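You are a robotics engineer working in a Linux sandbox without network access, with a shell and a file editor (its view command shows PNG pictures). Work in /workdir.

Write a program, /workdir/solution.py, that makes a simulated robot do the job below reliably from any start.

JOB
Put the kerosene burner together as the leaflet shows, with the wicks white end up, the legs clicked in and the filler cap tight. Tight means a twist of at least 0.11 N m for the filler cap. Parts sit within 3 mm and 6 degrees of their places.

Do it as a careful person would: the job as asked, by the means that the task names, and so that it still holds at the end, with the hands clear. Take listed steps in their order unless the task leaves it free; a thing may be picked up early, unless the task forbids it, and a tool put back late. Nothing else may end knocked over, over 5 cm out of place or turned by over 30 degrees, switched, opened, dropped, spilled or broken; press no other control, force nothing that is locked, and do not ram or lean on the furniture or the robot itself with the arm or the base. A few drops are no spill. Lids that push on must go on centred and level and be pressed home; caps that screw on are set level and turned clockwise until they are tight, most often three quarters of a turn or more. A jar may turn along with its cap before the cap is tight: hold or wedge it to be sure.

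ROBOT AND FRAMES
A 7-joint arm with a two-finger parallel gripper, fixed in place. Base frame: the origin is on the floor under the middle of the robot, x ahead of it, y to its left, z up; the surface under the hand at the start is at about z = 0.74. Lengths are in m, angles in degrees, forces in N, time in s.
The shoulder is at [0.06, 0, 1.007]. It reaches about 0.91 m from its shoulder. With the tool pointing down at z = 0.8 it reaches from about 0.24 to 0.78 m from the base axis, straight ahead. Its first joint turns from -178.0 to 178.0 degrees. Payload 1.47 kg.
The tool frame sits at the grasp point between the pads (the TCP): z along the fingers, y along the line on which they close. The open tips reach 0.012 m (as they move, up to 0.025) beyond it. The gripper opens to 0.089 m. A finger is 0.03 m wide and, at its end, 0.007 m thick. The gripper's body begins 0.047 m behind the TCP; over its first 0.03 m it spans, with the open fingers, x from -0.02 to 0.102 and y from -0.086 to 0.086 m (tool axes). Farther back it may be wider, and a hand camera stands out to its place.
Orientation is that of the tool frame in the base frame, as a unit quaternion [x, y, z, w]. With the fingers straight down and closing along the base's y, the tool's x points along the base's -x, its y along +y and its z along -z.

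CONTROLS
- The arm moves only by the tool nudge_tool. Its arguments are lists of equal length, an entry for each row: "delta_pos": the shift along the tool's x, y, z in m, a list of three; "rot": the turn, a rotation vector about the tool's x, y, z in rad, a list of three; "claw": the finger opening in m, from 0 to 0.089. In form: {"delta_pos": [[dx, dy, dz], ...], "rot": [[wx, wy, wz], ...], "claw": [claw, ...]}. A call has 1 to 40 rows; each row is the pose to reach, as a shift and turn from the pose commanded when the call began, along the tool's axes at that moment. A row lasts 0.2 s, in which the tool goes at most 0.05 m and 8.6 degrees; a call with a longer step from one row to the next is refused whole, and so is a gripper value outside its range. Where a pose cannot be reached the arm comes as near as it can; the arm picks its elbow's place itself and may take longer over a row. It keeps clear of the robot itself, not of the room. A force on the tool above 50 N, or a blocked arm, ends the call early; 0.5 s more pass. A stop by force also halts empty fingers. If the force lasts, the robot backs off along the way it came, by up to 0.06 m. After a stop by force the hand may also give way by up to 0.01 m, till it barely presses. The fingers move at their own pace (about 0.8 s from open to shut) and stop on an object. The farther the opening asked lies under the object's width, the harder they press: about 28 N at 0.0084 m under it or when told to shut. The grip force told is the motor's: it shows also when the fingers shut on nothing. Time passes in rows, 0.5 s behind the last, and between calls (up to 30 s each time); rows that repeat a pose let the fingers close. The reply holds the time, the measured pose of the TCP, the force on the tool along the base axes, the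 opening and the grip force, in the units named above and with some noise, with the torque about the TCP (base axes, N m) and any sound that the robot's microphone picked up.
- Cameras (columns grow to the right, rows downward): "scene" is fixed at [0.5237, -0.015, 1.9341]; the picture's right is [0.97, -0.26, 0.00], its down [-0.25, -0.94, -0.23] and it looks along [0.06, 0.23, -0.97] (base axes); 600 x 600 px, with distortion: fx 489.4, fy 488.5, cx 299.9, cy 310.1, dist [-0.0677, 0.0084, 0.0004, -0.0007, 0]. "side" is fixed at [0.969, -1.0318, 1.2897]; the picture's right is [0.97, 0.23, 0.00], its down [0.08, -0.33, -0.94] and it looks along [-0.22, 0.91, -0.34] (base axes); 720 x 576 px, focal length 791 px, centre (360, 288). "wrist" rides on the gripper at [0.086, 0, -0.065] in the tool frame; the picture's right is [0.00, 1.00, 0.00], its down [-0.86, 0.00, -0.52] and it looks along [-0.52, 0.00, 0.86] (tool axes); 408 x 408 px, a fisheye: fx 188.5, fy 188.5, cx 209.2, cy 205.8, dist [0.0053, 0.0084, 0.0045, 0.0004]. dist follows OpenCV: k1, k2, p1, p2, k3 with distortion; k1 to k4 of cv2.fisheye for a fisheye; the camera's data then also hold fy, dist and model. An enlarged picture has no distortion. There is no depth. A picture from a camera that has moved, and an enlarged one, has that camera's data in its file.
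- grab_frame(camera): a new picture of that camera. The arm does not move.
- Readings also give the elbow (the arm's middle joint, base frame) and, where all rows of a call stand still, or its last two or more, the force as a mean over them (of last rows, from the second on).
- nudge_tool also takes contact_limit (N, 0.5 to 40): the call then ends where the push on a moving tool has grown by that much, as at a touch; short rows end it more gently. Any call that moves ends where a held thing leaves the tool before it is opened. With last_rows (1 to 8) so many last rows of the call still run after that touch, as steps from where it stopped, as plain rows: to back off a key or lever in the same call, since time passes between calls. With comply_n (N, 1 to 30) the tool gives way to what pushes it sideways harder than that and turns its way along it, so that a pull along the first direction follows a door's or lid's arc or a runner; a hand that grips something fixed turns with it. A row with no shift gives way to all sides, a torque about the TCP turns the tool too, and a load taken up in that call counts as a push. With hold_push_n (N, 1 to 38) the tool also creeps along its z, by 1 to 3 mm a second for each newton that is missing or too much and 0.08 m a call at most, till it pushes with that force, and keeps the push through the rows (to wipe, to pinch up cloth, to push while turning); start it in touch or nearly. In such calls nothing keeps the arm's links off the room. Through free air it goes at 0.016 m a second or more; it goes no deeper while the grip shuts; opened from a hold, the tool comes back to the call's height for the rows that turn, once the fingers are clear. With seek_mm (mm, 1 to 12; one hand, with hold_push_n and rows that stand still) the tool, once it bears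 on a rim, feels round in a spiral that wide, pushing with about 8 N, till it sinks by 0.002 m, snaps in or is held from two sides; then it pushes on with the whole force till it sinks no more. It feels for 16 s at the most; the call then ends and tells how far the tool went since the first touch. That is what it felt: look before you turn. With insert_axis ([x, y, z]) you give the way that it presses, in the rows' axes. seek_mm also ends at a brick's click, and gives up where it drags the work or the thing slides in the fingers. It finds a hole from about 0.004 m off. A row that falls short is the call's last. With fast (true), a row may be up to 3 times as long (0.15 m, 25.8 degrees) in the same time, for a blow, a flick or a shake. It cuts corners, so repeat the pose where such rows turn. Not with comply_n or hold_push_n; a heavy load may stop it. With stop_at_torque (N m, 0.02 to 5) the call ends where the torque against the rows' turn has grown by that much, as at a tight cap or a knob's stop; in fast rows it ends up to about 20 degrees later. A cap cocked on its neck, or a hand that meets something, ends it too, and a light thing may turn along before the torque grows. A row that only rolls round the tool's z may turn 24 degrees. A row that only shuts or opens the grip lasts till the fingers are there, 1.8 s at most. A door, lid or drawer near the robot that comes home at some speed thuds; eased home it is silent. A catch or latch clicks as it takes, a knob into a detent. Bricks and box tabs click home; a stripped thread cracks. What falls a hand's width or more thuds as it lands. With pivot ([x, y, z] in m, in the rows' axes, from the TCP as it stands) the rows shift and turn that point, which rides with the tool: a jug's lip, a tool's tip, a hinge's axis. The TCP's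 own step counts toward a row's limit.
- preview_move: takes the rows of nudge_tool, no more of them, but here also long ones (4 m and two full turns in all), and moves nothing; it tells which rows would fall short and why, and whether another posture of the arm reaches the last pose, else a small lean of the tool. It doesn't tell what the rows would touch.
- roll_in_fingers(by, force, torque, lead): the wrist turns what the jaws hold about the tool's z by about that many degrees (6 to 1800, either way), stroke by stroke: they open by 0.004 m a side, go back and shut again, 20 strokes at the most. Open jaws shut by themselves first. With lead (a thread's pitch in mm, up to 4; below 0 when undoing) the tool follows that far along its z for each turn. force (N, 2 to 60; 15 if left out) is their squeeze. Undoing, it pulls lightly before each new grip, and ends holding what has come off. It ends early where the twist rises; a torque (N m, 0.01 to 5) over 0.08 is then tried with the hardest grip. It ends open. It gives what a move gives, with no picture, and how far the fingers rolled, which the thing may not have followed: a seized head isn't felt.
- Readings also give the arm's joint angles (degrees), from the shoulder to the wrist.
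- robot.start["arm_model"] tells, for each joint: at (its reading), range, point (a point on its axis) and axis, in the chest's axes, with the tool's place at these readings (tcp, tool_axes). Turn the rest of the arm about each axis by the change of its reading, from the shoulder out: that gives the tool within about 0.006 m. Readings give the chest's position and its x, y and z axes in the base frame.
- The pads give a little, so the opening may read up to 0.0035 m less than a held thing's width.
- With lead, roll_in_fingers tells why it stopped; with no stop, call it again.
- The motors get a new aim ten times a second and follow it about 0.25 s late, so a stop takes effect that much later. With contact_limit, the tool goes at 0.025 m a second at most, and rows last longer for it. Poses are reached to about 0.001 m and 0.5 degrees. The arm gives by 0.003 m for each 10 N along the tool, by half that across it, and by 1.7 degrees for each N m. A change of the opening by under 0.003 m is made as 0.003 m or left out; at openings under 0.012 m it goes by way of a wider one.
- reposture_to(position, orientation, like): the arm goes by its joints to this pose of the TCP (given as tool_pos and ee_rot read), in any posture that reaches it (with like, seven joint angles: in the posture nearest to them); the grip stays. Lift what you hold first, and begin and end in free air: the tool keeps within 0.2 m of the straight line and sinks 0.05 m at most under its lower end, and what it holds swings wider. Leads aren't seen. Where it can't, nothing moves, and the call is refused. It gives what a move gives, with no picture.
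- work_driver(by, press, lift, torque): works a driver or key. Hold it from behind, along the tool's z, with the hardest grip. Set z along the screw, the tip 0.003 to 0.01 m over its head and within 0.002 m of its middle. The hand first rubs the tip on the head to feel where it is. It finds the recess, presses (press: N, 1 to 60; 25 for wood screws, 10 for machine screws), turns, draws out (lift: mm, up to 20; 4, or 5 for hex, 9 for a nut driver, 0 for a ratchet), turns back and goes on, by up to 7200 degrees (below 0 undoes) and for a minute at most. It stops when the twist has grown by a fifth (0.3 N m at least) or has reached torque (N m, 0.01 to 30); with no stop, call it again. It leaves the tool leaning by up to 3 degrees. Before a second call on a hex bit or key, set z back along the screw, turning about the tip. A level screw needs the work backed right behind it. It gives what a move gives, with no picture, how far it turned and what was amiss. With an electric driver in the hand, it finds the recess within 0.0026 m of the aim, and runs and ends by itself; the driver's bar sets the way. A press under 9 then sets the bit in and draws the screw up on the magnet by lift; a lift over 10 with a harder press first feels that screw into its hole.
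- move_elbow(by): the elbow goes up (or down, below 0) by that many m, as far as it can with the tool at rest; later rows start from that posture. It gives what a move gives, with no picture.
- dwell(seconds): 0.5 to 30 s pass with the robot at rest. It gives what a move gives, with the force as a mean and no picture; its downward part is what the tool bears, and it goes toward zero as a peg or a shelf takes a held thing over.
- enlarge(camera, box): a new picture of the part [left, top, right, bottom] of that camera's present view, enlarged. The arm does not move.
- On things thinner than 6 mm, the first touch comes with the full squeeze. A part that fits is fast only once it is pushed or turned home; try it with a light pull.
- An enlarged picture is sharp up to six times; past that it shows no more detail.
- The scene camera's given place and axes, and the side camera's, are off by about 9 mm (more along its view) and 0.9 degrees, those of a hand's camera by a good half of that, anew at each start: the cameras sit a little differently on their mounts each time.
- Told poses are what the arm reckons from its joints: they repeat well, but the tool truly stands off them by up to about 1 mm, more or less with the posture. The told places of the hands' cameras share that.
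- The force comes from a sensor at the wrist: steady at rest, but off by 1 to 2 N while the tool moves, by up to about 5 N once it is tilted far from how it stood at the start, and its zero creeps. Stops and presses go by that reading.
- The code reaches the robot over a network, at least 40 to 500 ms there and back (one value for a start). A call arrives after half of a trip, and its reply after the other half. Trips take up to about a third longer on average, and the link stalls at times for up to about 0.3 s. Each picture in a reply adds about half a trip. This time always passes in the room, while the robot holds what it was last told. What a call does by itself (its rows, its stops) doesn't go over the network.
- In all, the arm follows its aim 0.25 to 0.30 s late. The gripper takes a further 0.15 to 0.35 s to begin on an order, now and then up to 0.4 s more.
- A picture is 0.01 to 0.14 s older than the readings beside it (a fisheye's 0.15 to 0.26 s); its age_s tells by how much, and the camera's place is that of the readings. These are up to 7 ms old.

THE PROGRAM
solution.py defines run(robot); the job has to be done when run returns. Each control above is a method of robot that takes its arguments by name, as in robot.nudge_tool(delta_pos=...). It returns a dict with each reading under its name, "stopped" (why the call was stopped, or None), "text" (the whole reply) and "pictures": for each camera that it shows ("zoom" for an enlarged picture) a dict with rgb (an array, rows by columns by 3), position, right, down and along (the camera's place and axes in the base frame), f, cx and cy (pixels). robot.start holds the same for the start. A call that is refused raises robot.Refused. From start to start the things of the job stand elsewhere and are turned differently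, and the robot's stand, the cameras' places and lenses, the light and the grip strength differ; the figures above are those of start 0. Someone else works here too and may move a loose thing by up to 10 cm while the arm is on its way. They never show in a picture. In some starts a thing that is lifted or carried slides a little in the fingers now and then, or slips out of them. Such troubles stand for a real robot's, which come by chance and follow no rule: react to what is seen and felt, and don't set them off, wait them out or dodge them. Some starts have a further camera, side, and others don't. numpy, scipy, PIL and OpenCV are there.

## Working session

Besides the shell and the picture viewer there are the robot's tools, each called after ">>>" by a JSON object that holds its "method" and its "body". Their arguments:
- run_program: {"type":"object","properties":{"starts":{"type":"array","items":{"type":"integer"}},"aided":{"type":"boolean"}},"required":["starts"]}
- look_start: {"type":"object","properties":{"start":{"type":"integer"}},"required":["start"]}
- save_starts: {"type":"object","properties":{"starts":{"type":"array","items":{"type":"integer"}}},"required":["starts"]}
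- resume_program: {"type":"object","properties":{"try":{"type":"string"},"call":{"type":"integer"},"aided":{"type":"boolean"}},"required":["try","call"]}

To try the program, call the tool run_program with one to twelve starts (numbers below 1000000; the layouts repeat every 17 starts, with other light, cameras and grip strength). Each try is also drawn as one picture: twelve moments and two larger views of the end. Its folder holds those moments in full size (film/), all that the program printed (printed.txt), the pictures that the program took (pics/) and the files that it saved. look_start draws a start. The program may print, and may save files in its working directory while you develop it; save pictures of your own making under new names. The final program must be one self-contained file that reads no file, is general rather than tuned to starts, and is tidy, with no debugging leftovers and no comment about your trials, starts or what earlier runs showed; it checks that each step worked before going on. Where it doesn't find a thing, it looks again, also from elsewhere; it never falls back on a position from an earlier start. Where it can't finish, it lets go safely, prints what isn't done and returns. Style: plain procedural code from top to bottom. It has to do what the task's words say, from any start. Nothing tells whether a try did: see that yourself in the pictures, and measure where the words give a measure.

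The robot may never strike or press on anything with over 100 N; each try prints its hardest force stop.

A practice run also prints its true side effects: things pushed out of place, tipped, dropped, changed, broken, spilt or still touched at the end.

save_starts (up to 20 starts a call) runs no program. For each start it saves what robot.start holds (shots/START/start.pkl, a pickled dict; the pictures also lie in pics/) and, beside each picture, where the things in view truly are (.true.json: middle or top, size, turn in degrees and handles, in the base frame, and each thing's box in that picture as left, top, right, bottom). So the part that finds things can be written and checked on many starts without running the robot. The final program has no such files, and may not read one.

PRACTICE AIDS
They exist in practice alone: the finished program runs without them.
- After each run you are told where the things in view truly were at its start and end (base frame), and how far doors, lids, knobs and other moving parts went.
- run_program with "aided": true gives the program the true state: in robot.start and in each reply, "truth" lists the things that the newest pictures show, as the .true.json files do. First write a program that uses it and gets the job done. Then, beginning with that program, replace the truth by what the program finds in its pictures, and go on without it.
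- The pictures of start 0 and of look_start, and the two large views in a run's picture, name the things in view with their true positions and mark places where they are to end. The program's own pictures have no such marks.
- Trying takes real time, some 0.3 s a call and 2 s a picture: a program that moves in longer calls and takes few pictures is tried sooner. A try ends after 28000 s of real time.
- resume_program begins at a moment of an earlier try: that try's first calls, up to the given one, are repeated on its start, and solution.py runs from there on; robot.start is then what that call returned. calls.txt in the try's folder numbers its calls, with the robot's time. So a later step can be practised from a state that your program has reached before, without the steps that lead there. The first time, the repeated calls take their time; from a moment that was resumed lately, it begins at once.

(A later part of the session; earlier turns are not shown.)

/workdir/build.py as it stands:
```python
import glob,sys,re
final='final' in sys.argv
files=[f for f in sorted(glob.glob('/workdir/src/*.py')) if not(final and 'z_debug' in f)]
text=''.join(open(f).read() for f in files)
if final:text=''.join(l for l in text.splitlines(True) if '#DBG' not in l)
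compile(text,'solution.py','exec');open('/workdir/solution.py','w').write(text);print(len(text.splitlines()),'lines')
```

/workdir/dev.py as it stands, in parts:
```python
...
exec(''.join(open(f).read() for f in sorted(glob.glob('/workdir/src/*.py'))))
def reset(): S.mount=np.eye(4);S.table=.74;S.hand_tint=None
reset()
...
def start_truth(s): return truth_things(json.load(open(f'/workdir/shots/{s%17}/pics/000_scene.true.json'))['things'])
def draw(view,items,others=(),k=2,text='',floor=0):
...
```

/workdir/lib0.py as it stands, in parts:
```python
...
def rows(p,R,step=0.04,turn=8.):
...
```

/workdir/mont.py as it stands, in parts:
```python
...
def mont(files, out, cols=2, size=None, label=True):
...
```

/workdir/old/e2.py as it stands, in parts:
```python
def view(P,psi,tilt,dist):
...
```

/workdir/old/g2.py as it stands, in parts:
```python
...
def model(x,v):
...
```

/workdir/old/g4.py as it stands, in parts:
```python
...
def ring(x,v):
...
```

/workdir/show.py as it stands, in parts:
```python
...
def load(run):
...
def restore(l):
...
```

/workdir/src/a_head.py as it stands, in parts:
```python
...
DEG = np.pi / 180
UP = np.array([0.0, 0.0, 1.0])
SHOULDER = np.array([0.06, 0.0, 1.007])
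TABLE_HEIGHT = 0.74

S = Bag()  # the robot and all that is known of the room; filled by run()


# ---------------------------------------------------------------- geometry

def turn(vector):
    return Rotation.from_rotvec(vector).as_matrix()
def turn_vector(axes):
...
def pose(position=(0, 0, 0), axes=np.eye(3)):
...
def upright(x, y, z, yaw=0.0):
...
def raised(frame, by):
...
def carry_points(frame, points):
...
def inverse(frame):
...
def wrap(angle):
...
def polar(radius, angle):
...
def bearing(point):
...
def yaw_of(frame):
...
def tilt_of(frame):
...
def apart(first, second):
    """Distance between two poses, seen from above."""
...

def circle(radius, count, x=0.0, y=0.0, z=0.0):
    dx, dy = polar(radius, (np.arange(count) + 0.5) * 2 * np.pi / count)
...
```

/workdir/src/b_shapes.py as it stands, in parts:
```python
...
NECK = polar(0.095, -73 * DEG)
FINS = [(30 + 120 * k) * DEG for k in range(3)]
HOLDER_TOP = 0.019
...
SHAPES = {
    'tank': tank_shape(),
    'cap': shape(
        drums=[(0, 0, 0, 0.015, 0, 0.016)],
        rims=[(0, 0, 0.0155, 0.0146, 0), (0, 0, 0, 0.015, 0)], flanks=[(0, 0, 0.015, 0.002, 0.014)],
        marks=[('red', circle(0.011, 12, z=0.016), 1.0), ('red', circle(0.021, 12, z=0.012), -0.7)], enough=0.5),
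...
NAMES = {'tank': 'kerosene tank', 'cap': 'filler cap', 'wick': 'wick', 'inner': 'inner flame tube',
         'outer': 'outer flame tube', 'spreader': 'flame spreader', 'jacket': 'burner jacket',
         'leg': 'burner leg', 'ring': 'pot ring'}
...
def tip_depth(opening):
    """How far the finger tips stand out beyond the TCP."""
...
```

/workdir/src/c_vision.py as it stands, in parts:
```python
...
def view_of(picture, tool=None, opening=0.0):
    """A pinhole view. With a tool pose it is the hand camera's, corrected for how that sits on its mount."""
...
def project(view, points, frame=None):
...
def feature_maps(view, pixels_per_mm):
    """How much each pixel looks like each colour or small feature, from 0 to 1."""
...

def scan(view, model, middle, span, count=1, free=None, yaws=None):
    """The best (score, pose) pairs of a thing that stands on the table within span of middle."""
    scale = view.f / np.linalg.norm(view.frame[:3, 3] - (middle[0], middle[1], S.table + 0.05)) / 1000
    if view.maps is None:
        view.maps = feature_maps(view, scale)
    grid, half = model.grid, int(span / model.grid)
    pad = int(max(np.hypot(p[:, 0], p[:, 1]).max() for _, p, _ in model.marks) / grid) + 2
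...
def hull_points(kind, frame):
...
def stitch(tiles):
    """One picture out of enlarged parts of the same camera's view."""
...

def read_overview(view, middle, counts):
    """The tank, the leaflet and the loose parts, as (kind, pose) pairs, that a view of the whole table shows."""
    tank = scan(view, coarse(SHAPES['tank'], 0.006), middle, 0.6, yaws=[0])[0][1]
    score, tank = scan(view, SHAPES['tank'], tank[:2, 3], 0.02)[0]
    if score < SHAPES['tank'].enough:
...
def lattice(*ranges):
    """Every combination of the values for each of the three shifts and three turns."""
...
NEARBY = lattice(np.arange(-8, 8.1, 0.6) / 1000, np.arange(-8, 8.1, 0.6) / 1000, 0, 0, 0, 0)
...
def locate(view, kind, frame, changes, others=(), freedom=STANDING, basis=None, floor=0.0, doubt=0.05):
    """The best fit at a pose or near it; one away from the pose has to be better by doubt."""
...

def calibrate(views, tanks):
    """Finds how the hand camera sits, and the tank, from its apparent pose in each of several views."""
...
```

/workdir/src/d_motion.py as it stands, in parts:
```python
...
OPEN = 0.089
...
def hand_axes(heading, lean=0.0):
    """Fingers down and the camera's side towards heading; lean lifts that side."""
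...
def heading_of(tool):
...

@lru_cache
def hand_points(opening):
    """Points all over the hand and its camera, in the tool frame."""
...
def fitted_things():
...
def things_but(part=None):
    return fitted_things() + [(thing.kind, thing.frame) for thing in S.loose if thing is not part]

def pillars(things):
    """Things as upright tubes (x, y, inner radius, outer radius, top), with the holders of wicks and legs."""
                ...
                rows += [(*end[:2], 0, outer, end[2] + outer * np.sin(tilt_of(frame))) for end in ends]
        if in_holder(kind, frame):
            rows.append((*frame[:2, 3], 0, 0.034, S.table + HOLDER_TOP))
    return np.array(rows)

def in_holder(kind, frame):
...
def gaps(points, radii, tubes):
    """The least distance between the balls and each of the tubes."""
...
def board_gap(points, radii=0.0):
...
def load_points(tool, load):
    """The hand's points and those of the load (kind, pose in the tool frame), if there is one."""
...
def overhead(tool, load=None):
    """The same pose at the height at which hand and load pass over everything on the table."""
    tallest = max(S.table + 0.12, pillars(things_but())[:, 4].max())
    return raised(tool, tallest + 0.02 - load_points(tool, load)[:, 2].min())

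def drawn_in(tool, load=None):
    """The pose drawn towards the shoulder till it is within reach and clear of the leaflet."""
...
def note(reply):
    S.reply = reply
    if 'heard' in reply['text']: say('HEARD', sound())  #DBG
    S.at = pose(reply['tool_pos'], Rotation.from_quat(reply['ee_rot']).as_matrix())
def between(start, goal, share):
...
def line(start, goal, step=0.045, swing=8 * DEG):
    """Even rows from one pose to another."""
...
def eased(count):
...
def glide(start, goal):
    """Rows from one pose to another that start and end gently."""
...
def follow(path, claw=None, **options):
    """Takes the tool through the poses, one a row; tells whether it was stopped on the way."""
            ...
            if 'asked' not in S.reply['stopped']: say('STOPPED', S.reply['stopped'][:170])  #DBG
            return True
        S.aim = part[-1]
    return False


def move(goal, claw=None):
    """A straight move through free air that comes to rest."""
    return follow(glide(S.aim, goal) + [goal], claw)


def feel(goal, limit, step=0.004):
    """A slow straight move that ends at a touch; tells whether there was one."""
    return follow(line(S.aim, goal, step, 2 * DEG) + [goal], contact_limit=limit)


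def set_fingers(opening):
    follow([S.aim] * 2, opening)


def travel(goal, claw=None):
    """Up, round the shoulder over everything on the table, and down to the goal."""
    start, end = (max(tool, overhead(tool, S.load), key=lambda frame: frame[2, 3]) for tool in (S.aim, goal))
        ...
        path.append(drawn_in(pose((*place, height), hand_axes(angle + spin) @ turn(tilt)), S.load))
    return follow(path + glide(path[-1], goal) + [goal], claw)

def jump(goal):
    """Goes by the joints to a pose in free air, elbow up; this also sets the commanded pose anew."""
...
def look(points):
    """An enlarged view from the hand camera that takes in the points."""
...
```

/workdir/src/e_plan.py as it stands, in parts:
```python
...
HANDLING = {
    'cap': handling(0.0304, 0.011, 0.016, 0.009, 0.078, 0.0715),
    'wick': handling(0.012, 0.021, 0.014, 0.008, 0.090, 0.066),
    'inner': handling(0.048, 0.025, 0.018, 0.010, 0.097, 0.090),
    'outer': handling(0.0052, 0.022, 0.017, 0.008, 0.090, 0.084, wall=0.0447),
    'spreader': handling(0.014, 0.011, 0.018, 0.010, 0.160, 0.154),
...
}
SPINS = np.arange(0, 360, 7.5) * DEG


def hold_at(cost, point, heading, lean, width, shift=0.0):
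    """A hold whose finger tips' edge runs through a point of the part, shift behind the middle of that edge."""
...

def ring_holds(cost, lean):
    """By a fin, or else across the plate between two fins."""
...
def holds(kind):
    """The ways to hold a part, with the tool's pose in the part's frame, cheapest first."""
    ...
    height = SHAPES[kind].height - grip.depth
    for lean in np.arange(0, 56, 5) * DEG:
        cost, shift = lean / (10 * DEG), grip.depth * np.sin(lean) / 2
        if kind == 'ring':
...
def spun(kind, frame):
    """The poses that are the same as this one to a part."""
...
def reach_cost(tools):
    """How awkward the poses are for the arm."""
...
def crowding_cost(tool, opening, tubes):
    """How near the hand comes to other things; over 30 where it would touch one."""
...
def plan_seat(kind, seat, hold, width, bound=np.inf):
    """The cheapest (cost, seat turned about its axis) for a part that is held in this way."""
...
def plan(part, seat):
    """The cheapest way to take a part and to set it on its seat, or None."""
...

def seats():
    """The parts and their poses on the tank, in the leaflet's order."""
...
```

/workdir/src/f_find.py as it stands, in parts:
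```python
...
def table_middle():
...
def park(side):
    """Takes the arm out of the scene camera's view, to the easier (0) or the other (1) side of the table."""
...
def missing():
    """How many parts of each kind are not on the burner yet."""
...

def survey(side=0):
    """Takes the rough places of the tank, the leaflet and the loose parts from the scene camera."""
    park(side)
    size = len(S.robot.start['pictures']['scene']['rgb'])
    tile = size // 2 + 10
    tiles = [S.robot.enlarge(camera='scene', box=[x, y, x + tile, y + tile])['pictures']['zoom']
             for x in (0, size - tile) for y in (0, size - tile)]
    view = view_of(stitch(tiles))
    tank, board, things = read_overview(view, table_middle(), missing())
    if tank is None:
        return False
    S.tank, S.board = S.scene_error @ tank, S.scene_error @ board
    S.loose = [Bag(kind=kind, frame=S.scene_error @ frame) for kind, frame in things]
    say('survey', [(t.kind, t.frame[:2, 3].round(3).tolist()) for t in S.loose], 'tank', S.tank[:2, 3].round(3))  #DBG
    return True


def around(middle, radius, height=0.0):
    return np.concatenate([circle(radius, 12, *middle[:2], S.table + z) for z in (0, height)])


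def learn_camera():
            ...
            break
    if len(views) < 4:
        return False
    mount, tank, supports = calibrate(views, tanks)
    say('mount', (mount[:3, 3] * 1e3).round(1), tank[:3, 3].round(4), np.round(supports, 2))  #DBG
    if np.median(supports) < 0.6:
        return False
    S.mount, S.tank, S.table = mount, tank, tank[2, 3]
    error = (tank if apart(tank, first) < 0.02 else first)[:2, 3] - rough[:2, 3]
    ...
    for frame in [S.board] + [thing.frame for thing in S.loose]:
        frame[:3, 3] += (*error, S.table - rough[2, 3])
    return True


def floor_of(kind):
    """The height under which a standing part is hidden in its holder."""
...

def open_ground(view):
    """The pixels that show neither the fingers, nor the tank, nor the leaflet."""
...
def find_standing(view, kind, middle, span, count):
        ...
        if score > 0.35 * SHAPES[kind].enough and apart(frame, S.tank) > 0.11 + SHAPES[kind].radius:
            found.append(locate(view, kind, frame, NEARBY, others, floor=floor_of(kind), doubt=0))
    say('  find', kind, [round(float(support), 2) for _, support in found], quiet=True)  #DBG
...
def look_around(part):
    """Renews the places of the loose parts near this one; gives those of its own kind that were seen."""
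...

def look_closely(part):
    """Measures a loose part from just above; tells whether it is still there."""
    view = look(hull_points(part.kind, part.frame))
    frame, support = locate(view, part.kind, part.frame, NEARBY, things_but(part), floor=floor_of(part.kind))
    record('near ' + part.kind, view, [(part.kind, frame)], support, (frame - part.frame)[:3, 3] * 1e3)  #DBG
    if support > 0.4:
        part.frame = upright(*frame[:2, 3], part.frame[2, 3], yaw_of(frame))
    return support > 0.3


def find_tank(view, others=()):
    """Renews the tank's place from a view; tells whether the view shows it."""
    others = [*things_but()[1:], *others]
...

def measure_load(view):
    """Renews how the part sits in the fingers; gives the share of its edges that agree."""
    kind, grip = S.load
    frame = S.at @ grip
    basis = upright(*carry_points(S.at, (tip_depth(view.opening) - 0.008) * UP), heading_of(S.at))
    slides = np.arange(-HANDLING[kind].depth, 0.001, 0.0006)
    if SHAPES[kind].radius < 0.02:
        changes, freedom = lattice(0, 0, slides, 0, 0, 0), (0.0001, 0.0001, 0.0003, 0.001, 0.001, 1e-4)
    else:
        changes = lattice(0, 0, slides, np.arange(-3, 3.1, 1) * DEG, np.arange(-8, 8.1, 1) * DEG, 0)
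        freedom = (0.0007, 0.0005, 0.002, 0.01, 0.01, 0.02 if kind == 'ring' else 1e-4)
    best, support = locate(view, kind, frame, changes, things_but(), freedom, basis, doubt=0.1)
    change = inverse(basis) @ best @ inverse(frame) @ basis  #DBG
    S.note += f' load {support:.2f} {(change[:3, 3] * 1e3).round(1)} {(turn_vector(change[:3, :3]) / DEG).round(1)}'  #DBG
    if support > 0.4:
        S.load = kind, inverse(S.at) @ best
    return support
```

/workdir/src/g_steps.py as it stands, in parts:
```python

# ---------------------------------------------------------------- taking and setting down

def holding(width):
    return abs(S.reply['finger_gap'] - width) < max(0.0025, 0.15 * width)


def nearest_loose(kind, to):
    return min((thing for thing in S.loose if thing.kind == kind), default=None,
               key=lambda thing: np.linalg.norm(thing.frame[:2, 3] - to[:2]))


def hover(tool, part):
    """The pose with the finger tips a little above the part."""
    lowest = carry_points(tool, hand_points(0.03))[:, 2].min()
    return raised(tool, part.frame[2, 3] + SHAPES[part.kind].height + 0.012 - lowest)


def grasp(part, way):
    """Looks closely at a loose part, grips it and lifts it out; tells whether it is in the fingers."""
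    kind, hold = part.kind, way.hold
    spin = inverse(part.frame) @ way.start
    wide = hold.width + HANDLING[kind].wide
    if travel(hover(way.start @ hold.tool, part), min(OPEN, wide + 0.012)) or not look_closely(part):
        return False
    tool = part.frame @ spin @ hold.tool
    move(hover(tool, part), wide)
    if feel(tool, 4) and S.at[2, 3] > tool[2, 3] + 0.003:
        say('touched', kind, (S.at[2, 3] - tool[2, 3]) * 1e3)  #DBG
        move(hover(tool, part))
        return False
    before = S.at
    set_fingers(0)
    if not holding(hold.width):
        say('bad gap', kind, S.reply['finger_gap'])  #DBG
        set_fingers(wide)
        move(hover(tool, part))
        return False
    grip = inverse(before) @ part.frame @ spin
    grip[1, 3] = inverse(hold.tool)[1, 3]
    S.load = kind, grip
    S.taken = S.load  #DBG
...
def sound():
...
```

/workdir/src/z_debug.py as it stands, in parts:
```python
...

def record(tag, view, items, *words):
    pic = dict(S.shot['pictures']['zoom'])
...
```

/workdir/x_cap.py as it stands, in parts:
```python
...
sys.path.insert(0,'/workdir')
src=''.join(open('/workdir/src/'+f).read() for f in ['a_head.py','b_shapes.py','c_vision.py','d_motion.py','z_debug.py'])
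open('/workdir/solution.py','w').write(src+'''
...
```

```bash
cd /workdir; cp -r src old/src_011; python3 - <<'EOF'
import re
def sub(f,a,b,n=1):
    s=open(f).read();assert s.count(a)>=1,(f,a);open(f,'w').write(s.replace(a,b) if n==0 else s.replace(a,b,n))
sub('src/a_head.py','''S = Bag()  # the robot and all that is known of the room; filled by run()
''','''S = Bag()  # the robot and all that is known of the room; filled by run()


class Mishap(Exception):
    """A step did not go as meant and has to be begun again."""
''')
sub('src/a_head.py','''def circle(radius''','''def slid(old, new):
    """The old pose, shifted and turned on the table as far as the new one is."""
    spin = turn_vector(new[:3, :3] @ old[:3, :3].T)[2]
    return pose((*new[:2, 3], old[2, 3]), turn(spin * UP) @ old[:3, :3])


def circle(radius''')
# motion
sub('src/d_motion.py','''    return fitted_things() + [(thing.kind, thing.frame) for thing in S.loose if thing is not part]''',
'''    return fitted_things() + [(thing.kind, thing.frame) for thing in S.loose if thing is not part]''')
sub('src/d_motion.py','''        if in_holder(kind, frame):
            rows.append((*frame[:2, 3], 0, 0.034, S.table + HOLDER_TOP))
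    return np.array(rows)''','''    holes = S.emptied + [frame for kind, frame in things if in_holder(kind, frame)]
    return np.array(rows + [(*frame[:2, 3], 0, 0.03, S.table + HOLDER_TOP) for frame in holes])''')
sub('src/d_motion.py','''    return raised(tool, tallest + 0.02 - load_points(tool, load)[:, 2].min())''',
'''    return raised(tool, tallest + (0.028 if load else 0.02) - load_points(tool, load)[:, 2].min())''')
sub('src/d_motion.py','''#DBG
            return True
        S.aim = part[-1]
    return False


def move(goal, claw=None):
    """A straight move through free air that comes to rest."""
    return follow(glide(S.aim, goal) + [goal], claw)
''','''#DBG
        else:
            S.aim = part[-1]
        if S.load and (S.reply['finger_gap'] < 0.4 * S.way.hold.width or 'left the tool' in str(S.reply['stopped'])):
            kind, S.load = S.load[0], None
            raise Mishap(f'the {NAMES[kind]} slipped out of the fingers')
        if S.reply['stopped']:
            return True
    return False


def go(path, claw=None):
    """Follows a path through free air and comes to rest at its end."""
    if follow(path + path[-1:], claw) or np.linalg.norm((S.at - S.aim)[:3, 3]) > 0.008:
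        raise Mishap('the arm did not get where it was sent')


def move(goal, claw=None):
    go(glide(S.aim, goal), claw)
''')
sub('src/d_motion.py','''    return follow(path + glide(path[-1], goal) + [goal], claw)''','''    go(path + glide(path[-1], goal), claw)''')
sub('src/d_motion.py','''    if 'heard' in reply['text']: say('HEARD', sound())  #DBG''','''    if 'heard' in reply['text']: say('HEARD', [row for row in reply['text'].split('\\n') if row.startswith('heard')])  #DBG''')
# plan
sub('src/e_plan.py',open('src/e_plan.py').read().split('def ring_holds')[1].split('@lru_cache')[0].join(['def ring_holds','']),
'''def fin_holds(cost, lean, radius):
    grip = HANDLING['ring']
    point = np.array([*polar(radius, FINS[0]), SHAPES['ring'].height - grip.depth + 0.0155 * np.sin(lean)])
    return [hold_at(cost + extra, point, FINS[0] + side, lean, grip.width) for side, extra in ((np.pi, 0), (0, 0.5))]


@lru_cache
def sliding_holds():
    """Holds that will do to slide the ring: by a fin's outer end, or across the plate between two fins."""
    fins, found = pillars([('ring', pose())])[1:], []
    for lean in LEANS:
        cost = lean / (10 * DEG)
        found += fin_holds(cost, lean, 0.09)
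        for angle in FINS[0] + np.arange(20, 101, 10) * DEG:
            for side in (90 * DEG, -90 * DEG):
                point = np.array([*polar(0.0924, angle), 0.002 + 0.0155 * np.sin(lean)])
                hold = hold_at(cost + 1, point, angle + side, lean, 0.039)
                points = carry_points(hold.tool, hand_points(0.039 + HANDLING['ring'].wide))
                if gaps(points, np.zeros(len(points)), fins).min() > 0.004:
                    found.append(hold)
    return sorted(found, key=lambda hold: hold.cost)


''')
sub('src/e_plan.py','''SPINS = np.arange(0, 360, 7.5) * DEG
''','''SPINS = np.arange(0, 360, 7.5) * DEG
LEANS = np.arange(0, 56, 5) * DEG
''')
sub('src/e_plan.py','''    for lean in np.arange(0, 56, 5) * DEG:
        cost, shift''','''    for lean in LEANS:
        cost, shift''')
sub('src/e_plan.py','ring_holds(cost, lean)','fin_holds(cost, lean, 0.058)')
sub('src/e_plan.py','''def seats():''','''def plan_slide(ring):
    """A way to slide the ring a little over the table so that a fin comes nearer and faces the arm, or None."""
    def remoteness(frame):
        inwards = bearing(frame[:3, 3]) + np.pi
        askew = min(abs(wrap(yaw_of(frame) + fin - inwards)) for fin in FINS)
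        return np.linalg.norm(frame[:2, 3] - SHOULDER[:2]) + 0.1 * askew ** 2

    def rim_gap(frame):
        points = carry_points(frame, circle(SHAPES['ring'].radius, 48, z=0.006))
        return min(gaps(points, np.zeros(len(points)), tubes).min(), board_gap(points))

    tubes, inwards = pillars(things_but(ring)), bearing(ring.frame[:3, 3]) + np.pi
    goals = [pose((*polar(far, inwards + side * DEG), 0)) @ ring.frame @ upright(0, 0, 0, spin * DEG)
             for far in (0.045, 0.03, 0.015, 0) for side in (0, -30, 30) for spin in range(-60, 61, 10)]
    room = min(0.008, rim_gap(ring.frame) - 0.001)
    goals = [goal for goal in goals if remoteness(goal) < remoteness(ring.frame) - 0.02 and rim_gap(goal) > room]
    grips = [(hold, start) for hold in sliding_holds() for start in spun('ring', ring.frame)
             if reach_cost([start @ hold.tool, raised(start @ hold.tool, 0.035)]) < 3]
    for goal in sorted(goals, key=remoteness):
        for hold, start in grips:
            end, opening = goal @ inverse(ring.frame) @ start, hold.width + HANDLING['ring'].wide
            tools = [between(start, end, share) @ hold.tool for share in (0, 0.5, 1)]
            if (reach_cost(tools + [raised(tools[2], 0.035)]) < 3
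                    and max(crowding_cost(tool, opening, tubes) for tool in tools) < 10):
                return Bag(hold=hold, start=start, end=end)
    return None


def seats():''')
# vision
sub('src/c_vision.py','''def read_overview(view, middle, counts):
    """The tank, the leaflet and the loose parts, as (kind, pose) pairs, that a view of the whole table shows."""''','''def read_overview(view, middle, counts, yaws):
    """The tank, the leaflet and the loose parts, as (kind, pose) pairs, that a view of the whole table shows."""''')
sub('src/c_vision.py',"scan(view, SHAPES['tank'], tank[:2, 3], 0.02)[0]","scan(view, SHAPES['tank'], tank[:2, 3], 0.02, yaws=yaws)[0]")
sub('src/c_vision.py','''def scan(view, model, middle, span, count=1, free=None, yaws=None):
    """The best (score, pose) pairs of a thing that stands on the table within span of middle."""
    scale = view.f / np.linalg.norm(view.frame[:3, 3] - (middle[0], middle[1], S.table + 0.05)) / 1000
    if view.maps is None:
        view.maps = feature_maps(view, scale)
''','''def prepare_maps(view, middle):
    """Gives a view its feature maps; tells its pixels per mm at a place on the table."""
    scale = view.f / np.linalg.norm(view.frame[:3, 3] - (middle[0], middle[1], S.table + 0.05)) / 1000
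    if view.maps is None:
        view.maps = feature_maps(view, scale)
    return scale


def scan(view, model, middle, span, count=1, free=None, yaws=None):
    """The best (score, pose) pairs of a thing that stands on the table within span of middle."""
    scale = prepare_maps(view, middle)
''')
sub('src/c_vision.py','''def calibrate(views, tanks):''','''def band_drop(view, kind, frame, feature, length, most):
    """How far under its pose a part hangs, by the band of colour that runs up from its foot."""
    prepare_maps(view, frame[:2, 3])
    eye = (inverse(frame) @ view.frame)[:2, 3]
    front = np.array([*(eye / np.linalg.norm(eye) * SHAPES[kind].radius), 0])
    heights = np.arange(-most, min(length + 0.004, SHAPES[kind].height - 0.008), 0.0005)
    pixels = project(view, carry_points(frame, front + heights[:, None] * UP))[0].astype(np.float32)
    colour = cv2.remap(view.maps[feature], pixels[:, :1], pixels[:, 1:], cv2.INTER_LINEAR)[:, 0] - 0.5
    return max(np.arange(0, most, 0.0005), key=lambda drop: colour[(heights > -drop) & (heights < length - drop)].sum())


def calibrate(views, tanks):''')
EOF
cat > t_band.py <<'EOF'
from t_load import *
import glob
res={'wick':[],'cap':[]}
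for run in sorted(glob.glob('runs/011*')):
    for i,l in enumerate(load(run[5:])):
        if l['tag'].split()[0] in('high','low') and l['tag'].split()[1] in res:
            v=restore(l);k,g=l['taken'];T=l['tool']@g
            a=('brass',.046,.021) if k=='wick' else ('red',.03,.011)
            res[k].append((round(band_drop(v,k,T,*a)*1e3,1),round(band_drop(v,k,raised(T,.006),*a)*1e3,1)))
for k,r in res.items():
    r=np.array(r);print(k,[dict(zip(*[x.tolist() for x in np.unique(c,return_counts=True)])) for c in r.T])
EOF
sed -i 's/^def reset(): /def reset(): S.emptied=[];S.load=None;/' dev.py; python3 t_band.py
```

```text
wick [{0.0: 156, 0.5: 4, 1.0: 1}, {0.0: 8, 0.5: 3, 1.0: 4, 1.5: 6, 2.0: 15, 2.5: 12, 3.0: 20, 3.5: 21, 4.0: 25, 4.5: 19, 5.0: 6, 5.5: 8, 6.0: 5, 6.5: 4, 7.0: 1, 18.5: 4}]
cap [{0.0: 13, 0.5: 1, 1.5: 2, 2.0: 1, 3.0: 2, 3.5: 3, 4.0: 1, 5.5: 2}, {4.0: 2, 4.5: 2, 5.0: 4, 5.5: 4, 6.0: 1, 6.5: 1, 7.5: 2, 8.0: 1, 8.5: 1, 9.0: 1, 9.5: 3, 10.0: 1, 10.5: 2}]
```

```bash
cd /workdir; cat > t_band.py <<'EOF'
from t_load import *
import glob
ims=[]
for run in sorted(glob.glob('runs/011*')):
    for i,l in enumerate(load(run[5:])):
        if l['tag'] in('high cap','low cap'):
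            v=restore(l);k,g=l['taken'];T=l['tool']@g
            d=band_drop(v,k,T,'red',.03,.011)*1e3;t,e=true_of(l,k,T);e=turn(-heading_of(l['tool'])*UP)@e
            print(run[9:],i,d,(e*1e3).round(1),round(np.degrees(tilt_of(l['tool']))),end=' | ')
            if l['tag']=='low cap' and len(ims)<12:
                im=draw(v,[(k,T)],k=3,text='');u=(project(v,carry_points(T,[(0,0,.005)]))[0][0]*3).astype(int);im=np.pad(im,((200,200),(200,200),(0,0)))[u[1]:u[1]+400,u[0]:u[0]+400].copy();cv2.putText(im,f'{run[9:]} {d}',(3,30),0,.7,(0,255,255),2);ims.append(im)
mont(ims,'v/a.png',6,300)
EOF
python3 t_band.py
```

```text
start1 17 0.0 [-2.1  0.   0.2] 170 | start1 18 0.0 [-2.4 -0.4  0. ] 170 | start10 13 0.0 [-2.  -0.1  0.3] 180 | start10 14 3.0 [-1.8 -0.1  0.3] 180 | start11 9 0.0 [ 1.  -1.   0.7] 180 | start11 10 0.0 [ 0.9 -0.8  0.6] 180 | start13 9 0.0 [-1.2  1.  -0.2] 180 | start13 10 3.5 [-0.7  0.7 -0.4] 180 | start14 9 0.0 [0.  0.1 0.8] 180 | start14 10 2.0 [-0.9  0.1  0.8] 180 | start2 9 0.0 [-1.1 -0.9 -0.4] 180 | start2 10 1.5 [-0.7 -0.4 -0.1] 180 | start3 19 0.0 [-1.7  0.3 -1.3] 180 | start3 20 4.0 [-1.1  0.3 -0.4] 180 | start4 10 0.5 [-0.3 -0.3  0.8] 180 | start4 11 3.5 [ 0.2 -0.4  0.4] 180 | start5 9 0.0 [0.2 0.2 1.1] 180 | start5 10 3.0 [0.  0.5 0.3] 180 | start6 10 0.0 [-1.1  0.4  0.4] 175 | start6 11 0.0 [-0.5 -0.3  0.1] 175 | start8 12 0.0 [-0.5 -0.5  0.5] 180 | start8 13 1.5 [-0.   0.1  0.3] 180 | start9 14 3.5 [1.1 0.  0.2] 180 | start9 15 5.5 [0.4 0.3 0.5] 180 | start9 16 5.5 [1.3 0.6 0.4] 180 | 
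```

View /workdir/v/a.png

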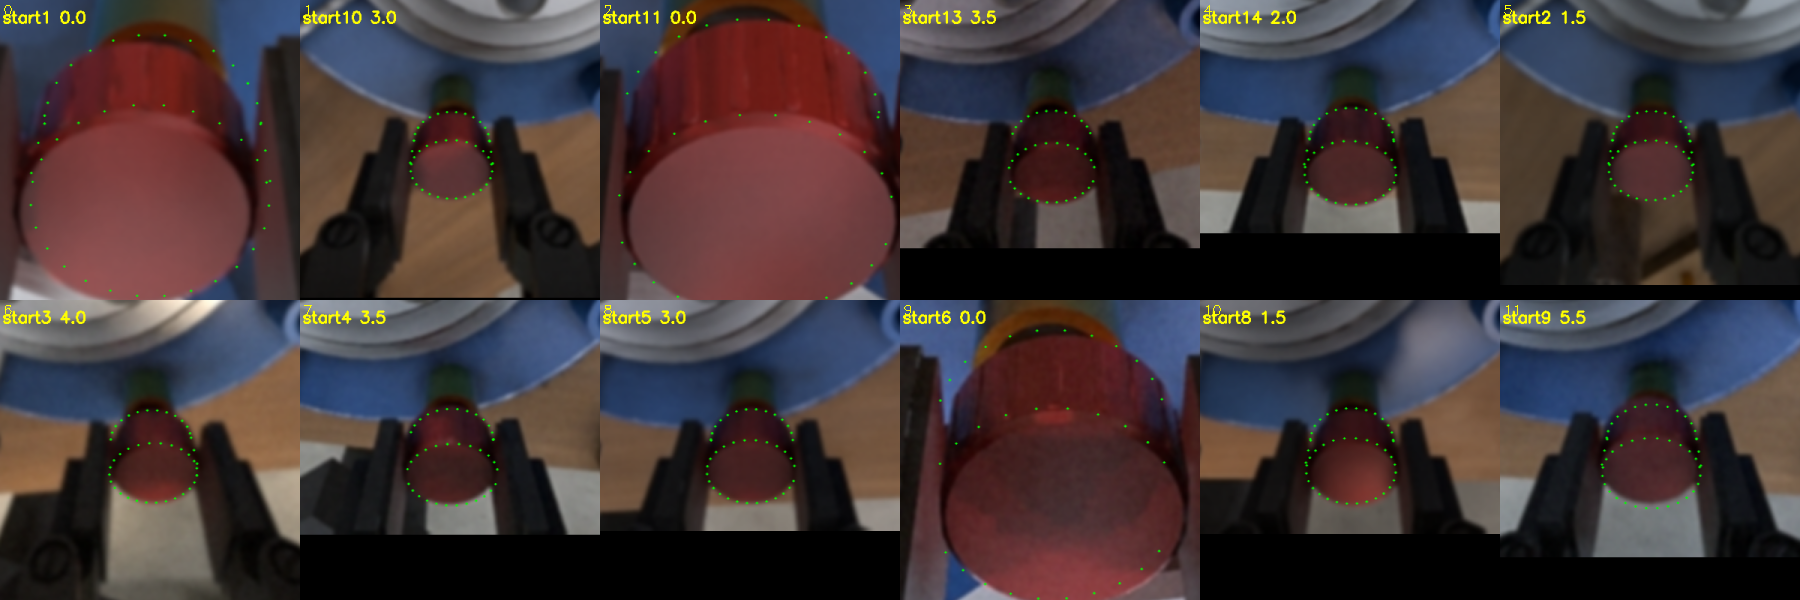

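```bash
cd /workdir; cat > ed.py <<'EOF'
def sub(f,a,b):
    f='/workdir/src/'+f if not f.startswith(('src','/')) else f
    s=open(f).read();assert s.count(a)==1,(f,s.count(a),a);open(f,'w').write(s.replace(a,b))
def cut(f,a,b,new=''):
    f='/workdir/src/'+f
    s=open(f).read();assert s.count(a)==1,(f,s.count(a),a);i=s.index(a);j=len(s) if b is None else s.index(b,i+1);open(f,'w').write(s[:i]+new+s[j:])
EOF
python3 - <<'EOF'
from ed import *
cut('c_vision.py','def band_drop','def calibrate')
cut('c_vision.py','def prepare_maps','    grid, half = model.grid','''def scan(view, model, middle, span, count=1, free=None, yaws=None):
    """The best (score, pose) pairs of a thing that stands on the table within span of middle."""
    scale = view.f / np.linalg.norm(view.frame[:3, 3] - (middle[0], middle[1], S.table + 0.05)) / 1000
    if view.maps is None:
        view.maps = feature_maps(view, scale)
''')
cut('f_find.py','def survey','def around','''def survey(side=0):
    """Takes the rough places of the tank, the leaflet and the loose parts from the scene camera."""
    park(side)
    size = len(S.robot.start['pictures']['scene']['rgb'])
    tile = size // 2 + 10
    tiles = [S.robot.enlarge(camera='scene', box=[x, y, x + tile, y + tile])['pictures']['zoom']
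             for x in (0, size - tile) for y in (0, size - tile)]
    view = view_of(stitch(tiles))
    keep_scene(view)  #DBG
    yaws = yaw_of(S.tank) + np.arange(-45, 46, 3) * DEG if S.fitted else None
    tank, board, things = read_overview(view, table_middle(), missing(), yaws)
    if tank is None:
        raise Mishap('the kerosene tank is not in sight')
    if not S.fitted or apart(S.scene_error @ tank, S.tank) > 0.015:
        S.tank = S.scene_error @ tank
    S.board = S.scene_error @ board
    S.loose = [Bag(kind=kind, frame=S.scene_error @ frame) for kind, frame in things]
    say('survey', [(t.kind, t.frame[:2, 3].round(3).tolist()) for t in S.loose], 'tank', S.tank[:2, 3].round(3))  #DBG


''')
sub('f_find.py','''    if len(views) < 4:
        return False
    mount, tank, supports = calibrate(views, tanks)
''','''    if len(views) < 4:
        raise Mishap('the hand camera does not show the kerosene tank')
    mount, tank, supports = calibrate(views, tanks)
''')
sub('f_find.py','''    if np.median(supports) < 0.6:
        return False
''','''    if np.median(supports) < 0.6:
        raise Mishap('the views of the kerosene tank do not agree')
''')
sub('f_find.py','''S.table - rough[2, 3])
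    return True
''','''S.table - rough[2, 3])
''')
cut('f_find.py','def look_closely','def find_tank','''def look_closely(part):
    """Measures a loose part from just above; tells whether it is still there."""
    view = look(hull_points(part.kind, part.frame))
    frame, support = locate(view, part.kind, part.frame, NEARBY, things_but(part), basis=pose(part.frame[:3, 3]),
                            floor=floor_of(part.kind, part.frame))
    record('near ' + part.kind, view, [(part.kind, frame)], support, (frame - part.frame)[:3, 3] * 1e3)  #DBG
    if support > 0.4:
        part.frame = slid(part.frame, frame)
    return support > 0.3


''')
cut('f_find.py','def floor_of','def open_ground','''def floor_of(kind, frame):
    """The height under which a part is hidden in its holder."""
    return S.table + HOLDER_TOP - 0.001 if in_holder(kind, frame) else 0.0


''')
sub('f_find.py',"floor=floor_of(kind), doubt=0","floor=floor_of(kind, frame), doubt=0")
cut('f_find.py','def measure_load',None,'''def measure_load(view):
    """Renews how a wide part sits in the fingers, in which it may have slid or sagged."""
    kind = S.load[0]
    frame = S.at @ S.way.grip
    basis = upright(*carry_points(S.at, (tip_depth(view.opening) - 0.008) * UP), heading_of(S.at))
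    changes = lattice(0, 0, np.arange(-HANDLING[kind].depth, 0.001, 0.0007), np.arange(-3, 3.1, 1) * DEG,
                      np.arange(-8, 8.1, 1) * DEG * (2 if kind == 'ring' else 1), 0)
    freedom = (0.0007, 0.0005, 0.002, 0.01, 0.01, 0.02 if kind == 'ring' else 1e-4)
    best, support = locate(view, kind, frame, changes, things_but(), freedom, basis, doubt=0.1)
    change = inverse(basis) @ best @ inverse(frame) @ basis  #DBG
    S.note += f' load {support:.2f} {(change[:3, 3] * 1e3).round(1)} {(turn_vector(change[:3, :3]) / DEG).round(1)}'  #DBG
    if support > 0.4:
        S.load = kind, inverse(S.at) @ best


def find_on_seat(kind, seat):
    """The pose of a part that was let go on its seat, or None if it is not seen there."""
    grip, frame = HANDLING[kind], S.tank @ seat
    view = look(hull_points(kind, frame))
    nearby = np.arange(-6, 6.1, 1) / 1000
    changes = lattice(nearby, nearby, np.arange(0, grip.entry - seat[2, 3] + 0.002, 0.002), 0, 0, 0)
    found, support = locate(view, kind, frame, changes, things_but(), (0.002, 0.002, 0.002, 0.03, 0.03, 0.01),
                            floor=S.table + grip.entry if SHAPES[kind].foot else 0.0, doubt=0.15)
    record('seat ' + kind, view, [(kind, found)], support, (found - frame)[:3, 3] * 1e3, tilt_of(found) / DEG)  #DBG
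    return found if support > 0.4 else None
''')
open('src/g_steps.py','w').write('''

# ---------------------------------------------------------------- taking

def hover(tool, kind, frame):
    """The pose with the finger tips a little above a part."""
    lowest = carry_points(tool, hand_points(0.03))[:, 2].min()
    return raised(tool, hull_points(kind, frame)[:, 2].max() + 0.012 - lowest)


def grasp(part, way):
    """Looks closely at a loose part and grips it; tells whether it is in the fingers."""
    kind, hold = part.kind, way.hold
    spin, wide = inverse(part.frame) @ way.start, hold.width + HANDLING[kind].wide
    travel(hover(way.start @ hold.tool, kind, part.frame), min(OPEN, wide + 0.012))
    if not look_closely(part):
        return False
    way.start = part.frame @ spin
    tool = way.start @ hold.tool
    move(hover(tool, kind, part.frame), wide)
    if not feel(tool, 4) or S.at[2, 3] < tool[2, 3] + 0.003:
        way.grip = inverse(S.at) @ way.start
        way.grip[1, 3] = inverse(hold.tool)[1, 3]
        set_fingers(0)
        say('gripped', kind, str(S.reply['finger_gap']), S.reply['finger_force'], f'lean {np.arccos(-hold.tool[2, 2]) / DEG:.0f}')  #DBG
        if holding(hold.width):
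            S.way, S.load = way, (kind, way.grip)
            S.taken = S.load  #DBG
            S.loose = [thing for thing in S.loose if thing is not part]
            return True
        set_fingers(wide)
    say('MISSED', kind, (S.at[2, 3] - tool[2, 3]) * 1e3)  #DBG
    move(hover(tool, kind, part.frame))
    return False


def holding(width):
    return abs(S.reply['finger_gap'] - width) < max(0.0025, 0.15 * width)


def let_go():
    """Opens the fingers a little and draws them up off the part."""
    kind, frame = S.load[0], S.at @ S.load[1]
    S.load = None
    set_fingers(S.way.hold.width + HANDLING[kind].release)
    follow(line(S.aim, raised(S.aim, 0.02), 0.006))
    move(hover(S.aim, kind, frame))


def slide_ring(ring):
    """Brings a ring that lies too far out for a sound grip nearer; tells whether it did."""
    way = plan_slide(ring)
    if way is None or not grasp(ring, way):
        return False
    start = raised(S.aim, 0.001)
    end = raised(way.end @ way.hold.tool, 0.001)
    follow([between(start, end, share) for share in eased(25)] + [raised(end, -0.001)], contact_limit=10)
    S.loose.append(Bag(kind='ring', frame=slid(way.start, S.at @ way.grip)))
    say('slid ring', (S.loose[-1].frame - way.start)[:2, 3] * 1e3, S.reply['stopped'])  #DBG
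    let_go()
    return True


def inspect(part):
    """Looks at the place of a loose part from above; gives the part of its kind that is nearest to it, or None."""
    inwards = hand_axes(bearing(part.frame[:3, 3]), 0)
    way = plan(part, S.seat)
    tool = way.start @ way.hold.tool if way else pose(part.frame[:3, 3], inwards)
    above = drawn_in(overhead(tool))
    travel(above, OPEN)
    jump(above)
    return min(look_around(part), key=lambda thing: apart(thing.frame, part.frame), default=None)


def take(kind):
    """Finds a part of this kind and lifts it."""
    place, slides = SHOULDER, 0
    for _ in range(8):
        guess = min((thing for thing in S.loose if thing.kind == kind), default=None,
                    key=lambda thing: np.linalg.norm(thing.frame[:2, 3] - place[:2]))
        if guess is None:
            break
        part = guess if guess.frame[2, 3] > S.table + 0.05 else inspect(guess)
        if part is None:
            S.loose = [thing for thing in S.loose if thing is not guess]
            continue
        place, way = part.frame[:3, 3], plan(part, S.seat)
        if apart(part.frame, guess.frame) > 0.03:
            say('moved', kind, apart(part.frame, guess.frame))  #DBG
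            continue
        if kind == 'ring' and slides < 2 and (way is None or way.hold.cost > 2.6) and slide_ring(part):
            slides += 1
        elif way is None:
            raise Mishap(f'there is no way to grip the {NAMES[kind]}')
        elif grasp(part, way):
            if in_holder(kind, way.start):
                S.emptied.append(way.start)
            follow(line(S.aim, raised(S.aim, 0.02), 0.005) + glide(raised(S.aim, 0.02), raised(S.aim, 0.05)))
            return
    raise Mishap(f'the {NAMES[kind]} was not found and taken')


def put_back():
    """Sets the load down where it was taken from."""
    tool = S.way.start @ S.way.hold.tool
    travel(raised(tool, 0.05))
    feel(raised(tool, -0.004), 4)
    let_go()


# ---------------------------------------------------------------- setting on

def tool_for(height):
    """The tool pose that holds the load upright over its seat, with its foot at this height over the tank's."""
    seat = S.way.seat
    return raised(S.tank @ seat, height - seat[2, 3]) @ inverse(S.load[1])


def sight(wide):
    """Measures the tank and the load in one view; tells whether the tank is where it was."""
    kind, before = S.load[0], S.tank
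    load = S.at @ S.load[1]
    whole = around(S.tank[:3, 3], 0.115, 0.06)
    middle = np.concatenate([around(S.tank[:3, 3], 0.065, 0.09)[12:],
                             around((S.tank @ S.way.seat)[:3, 3], 0.025, HANDLING[kind].entry)[12:]])
    for points in (whole if wide else middle, around(S.tank[:3, 3], 0.23)):
        view = look(np.concatenate([hull_points(kind, load), points]))
        if find_tank(view, [(kind, load)]):
            break
        record('LOST ' + kind, view, [(kind, load), ('tank', S.tank)], S.note)  #DBG
    else:
        raise Mishap('the kerosene tank is not where it was')
    if SHAPES[kind].radius > 0.02:
        measure_load(view)
    record(('high ' if wide else 'low ') + kind, view, [(kind, S.at @ S.load[1]), ('tank', S.tank)], S.note)  #DBG
    return apart(S.tank, before) < 0.01


def bring_over():
    """Carries the load high over its seat, following the tank if that has been moved."""
    kind, hold = S.load[0], S.way.hold
    for _ in range(4):
        travel(drawn_in(overhead(tool_for(HANDLING[kind].entry), S.load), S.load))
        if sight(True):
            return
        cost, S.way.seat = plan_seat(kind, S.way.seat, hold.tool, hold.width)
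        say('tank moved', cost)  #DBG
        if cost > 30:
            break
    raise Mishap(f'the {NAMES[kind]} cannot be brought over its place')


def snapped():
    """Pushes the leg that stands in its socket home; tells whether it was heard to click."""
    for limit in (18, 21):
        feel(raised(S.aim, -0.022), limit, 0.002)
        say('push', limit, f'short {((S.at @ S.load[1])[2, 3] - S.table - HANDLING["leg"].seat) * 1e3:.1f}', S.reply['wrist_force'])  #DBG
        if any(row.startswith('heard') and 'snap' in row for row in S.reply['text'].splitlines()):
            return True
    return False


def insert():
    """Lowers the load on to its seat, trying round about if it lands on a rim."""
    kind = S.load[0]
    grip = HANDLING[kind]
    unseen_slide = min(grip.depth, 0.03) if SHAPES[kind].radius < 0.02 else 0.0
    clear = grip.entry + max(0.012, unseen_slide)
    bring_over()
    for attempt in range(7):
        move(tool_for(clear))
        if not sight(False):
            bring_over()
            continue
        offset = pose((*polar(0.002 * (attempt > 1), attempt * 72 * DEG), 0))
        move(offset @ tool_for(clear))
        touched = feel(offset @ tool_for(grip.seat - 0.010), 5, 0.0025)
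        short = (S.at @ S.load[1])[2, 3] - S.table - grip.seat
        say('insert', kind, touched, f'short {short * 1e3:.1f}', S.reply['wrist_force'], str(S.reply['finger_gap']))  #DBG
        if touched and (snapped() if kind == 'leg' else short < (grip.entry - grip.seat) / 2):
            return
    move(tool_for(clear))
    raise Mishap(f'the {NAMES[kind]} does not go on to its place')


def seated(kind, seat):
    """Looks whether a part that was let go sits on its seat; if it sits beside it, it counts as loose again."""
    set_fingers(min(OPEN, S.claw + 0.03))
    frame = find_on_seat(kind, seat)
    if frame is None:
        raise Mishap(f'the {NAMES[kind]} is not seen on its place')
    return np.linalg.norm((frame - S.tank @ seat)[:3, 3]) < 0.003 and tilt_of(frame) < 3 * DEG, frame


# ---------------------------------------------------------------- the filler cap

def twist():
    return float(S.reply['torque'][2])


def tighten_cap(seat):
    """Turns the cap clockwise, a quarter turn at a time, until it resists; tells whether it is tight."""
    grip, stroke, lead, thread = HANDLING['cap'], 90 * DEG, 0.003, 0.0056
    opening = grip.width + grip.release
    tubes = pillars(things_but())
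    options = []
    for hold in holds('cap')[:8]:
        for part in spun('cap', S.tank @ seat):
            tools = [part @ upright(0, 0, -0.005, -share * stroke) @ hold.tool for share in (0, 0.5, 1)]
            cost = hold.cost + reach_cost(tools + [raised(tool, 0.035) for tool in tools])
            if cost < min([option[0] for option in options], default=30):
                options.append((cost + max(crowding_cost(tool, opening, tubes) for tool in tools), part, hold))
    if not options:
        raise Mishap('the filler cap is out of reach')
    _, start, hold = min(options, key=lambda option: option[0])

    def at(angle, sunk):
        return start @ upright(0, 0, -min(sunk, thread), -angle) @ hold.tool

    travel(raised(at(0, 0), 0.025), opening)
    feel(at(0, 0), 4)
    sunk, tight = 0.0, False
    for count in range(14):
        rest = twist()
        set_fingers(0)
        if not holding(grip.width):
            break
        stopped = follow([at(share * stroke, sunk + share * lead / 4) for share in np.linspace(0, 1, 24)[1:]],
                         stop_at_torque=0.16)
        say('stroke', count, stopped, f'{wrap(heading_of(at(0, 0)) - heading_of(S.at)) / DEG:.0f}', round(twist() - rest, 2), S.reply['wrist_force'], S.reply['torque'])  #DBG
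        done = wrap(heading_of(at(0, 0)) - heading_of(S.aim))
        sunk += lead * done / (2 * np.pi)
        if stopped:
            twists = []
            while len(twists) < 10 and max(twists, default=0) < 0.22:
                done += 2.5 * DEG
                follow([at(done, sunk)] * 3)
                twists.append(twist() - rest)
            say('twists', np.round(twists, 2))  #DBG
            tight = max(twists) > 0.14
            if tight:
                break
        set_fingers(opening)
        follow([at(angle, sunk) for angle in np.linspace(done, 0, 13)[1:]] + [at(0, sunk)])
    set_fingers(opening)
    move(raised(S.aim, 0.03))
    return tight


def screw_down(seat):
    """Tightens the cap that is set on the neck and looks whether it has gone down the thread."""
    home = upright(*NECK, 0.066)
    if not (tighten_cap(seat) and seated('cap', home)[0]):
        raise Mishap('the filler cap is not tight')
    S.fitted[-1] = 'cap', home


# ---------------------------------------------------------------- the job

def put_on(kind):
    """Takes a part and sets it on its seat, again if it comes to sit beside it."""
    for _ in range(3):
        take(kind)
        insert()
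        let_go()
        good, frame = seated(kind, S.way.seat)
        if good:
            S.fitted.append((kind, S.way.seat))
            return
        S.loose = [thing for thing in S.loose if thing.kind != kind] + [Bag(kind=kind, frame=frame)]
    raise Mishap(f'the {NAMES[kind]} does not stay on its place')


def persist(step, *arguments):
    """Does a step; after a mishap it frees the hand, surveys the table anew and tries again."""
    for attempt in range(5):
        try:
            if S.load:
                put_back()
            if attempt or S.tank is None:
                survey(attempt // 2 % 2)
            return step(*arguments)
        except Mishap as mishap:
            print(f'Mishap: {mishap}.')
            say('MISHAP', mishap)  #DBG
            keep_truth()  #DBG
    raise Mishap('it does not get any further')


def run(robot):
    vars(S).update(robot=robot, mount=np.eye(4), scene_error=np.eye(4), table=TABLE_HEIGHT, hand_tint=None,
                   tank=None, board=None, loose=[], fitted=[], emptied=[], load=None, claw=OPEN, tight=False)
    note(robot.start)
    S.aim = S.at.copy()
    S.camera = inverse(S.at) @ view_of(robot.start['pictures']['wrist']).told
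    try:
        persist(learn_camera)
        for kind, S.seat in seats():
            persist(put_on, kind)
            if kind == 'cap':
                persist(screw_down, S.seat)
                S.tight = True
        print('The burner is put together.')
    except Mishap:
        left = [f'{count} x {NAMES[kind]}' for kind, count in missing().items() if count]
        print('Not done:', ', '.join(left + ['tightening the filler cap'] * (not S.tight)))
    except Exception:  #DBG
        import traceback  #DBG
        print(traceback.format_exc()[-1200:])  #DBG
    try:
        if S.load:
            put_back()
        park(0)
    except Mishap as mishap:
        print(f'The hand is not clear: {mishap}.')
    finish_log()  #DBG
''')
sub('z_debug.py','def record(','''def keep_scene(view):
    LOG.append(dict(tag='scene', view=dict(vars(view), tones=None, image=cv2.imencode('.png', view.image.round().clip(0, 255).astype(np.uint8))[1]),
                    error=S.scene_error, table=S.table, fitted=list(S.fitted), tank=S.tank, time=S.reply['time_s']))
    say(f'#{len(LOG) - 1}', 'scene')


def keep_truth():
    view = look(around(S.at[:3, 3], 0.3))
    record('mishap', view, [])


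def record(''')
EOF
python3 build.py; cat > t_plan.py <<'EOF'
from dev import *
import sys,os
B=pickle.load(open('boards.pkl','rb'))
def world(s):
    reset();tr=start_truth(s);S.tank=dict(tr)['tank']
    S.board=B[s];S.loose=[Bag(kind=k,frame=T) for k,T in tr if k!='tank'];S.fitted=[];S.load=None
    S.camera=pose((.086,0,-.065),np.array([[0,1,0],[-.856,0,-.517],[-.517,0,.856]]).T)
def L(p):return f'L{np.arccos(-p.hold.tool[2,2])/DEG:.0f}'
if __name__=='__main__':
  for s in map(int,sys.argv[1:]):
    world(s);o=f'{s}:';t0=time.time()
    for kind,seat in seats():
        part=min([p for p in S.loose if p.kind==kind],key=lambda p:np.linalg.norm(p.frame[:2,3]-SHOULDER[:2]))
        p=plan(part,seat)
        if kind=='ring':
            for n in range(2):
                if p is None or p.hold.cost>2.6:
                    t=time.time();w=plan_slide(part)
                    o+=f' [{p and L(p)} slide '+(f'{L(w)} w{w.hold.width} {apart(w.start,w.end)*1e3:.0f}mm {wrap(yaw_of(w.end)-yaw_of(w.start))/DEG:.0f}deg' if w else 'none')+f' {time.time()-t:.1f}s]'
                    if not w:break
                    part.frame=w.end;p=plan(part,seat)
        if p is None:o+=f' {kind} NONE'
        elif p.hold.cost>0 and kind!='wick':o+=f' {kind[:3]} {L(p)}'
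        if in_holder(kind,part.frame):S.emptied.append(part.frame)
        S.loose=[q for q in S.loose if q is not part];S.fitted.append((kind,seat))
    print(o,f'{time.time()-t0:.0f}s')
EOF
nproc; seq 0 16 | xargs -P 8 -n 1 python3 t_plan.py
```

```text
1570 lines
2
0: spr L30 leg L20 leg L5 rin L20 75s
3: spr L35 leg L20 [L30 slide L15 w0.006 45mm -40deg 2.8s] rin L5 78s
2: spr L30 leg L10 leg L15 [L40 slide L15 w0.039 45mm -50deg 2.6s] rin L5 79s
7: 83s
6: cap L5 spr L20 leg L10 leg L10 rin L15 86s
1: cap L10 86s
5: spr L10 leg L10 rin L10 88s
4: out L15 94s
10: spr L15 leg L20 leg L15 [L30 slide L20 w0.006 45mm 40deg 3.4s] rin L10 88s
8: spr L15 rin L10 103s
13: spr L30 jac L15 leg L20 [None slide L20 w0.039 45mm 60deg 5.2s] rin L10 94s
9: spr L40 leg L5 rin L15 103s
11: spr L10 [L40 slide L0 w0.039 45mm -60deg 2.6s] 99s
12: spr L45 leg L15 leg L5 leg L5 rin L20 97s
15: cap L5 spr L35 leg L20 leg L5 [L50 slide L10 w0.039 45mm -60deg 1.1s] rin L5 93s
14: out L15 spr L45 leg L20 leg L10 leg L10 [None slide L40 w0.039 45mm -40deg 7.7s] rin L20 100s
16: spr L40 leg L10 leg L5 rin L25 32s
```

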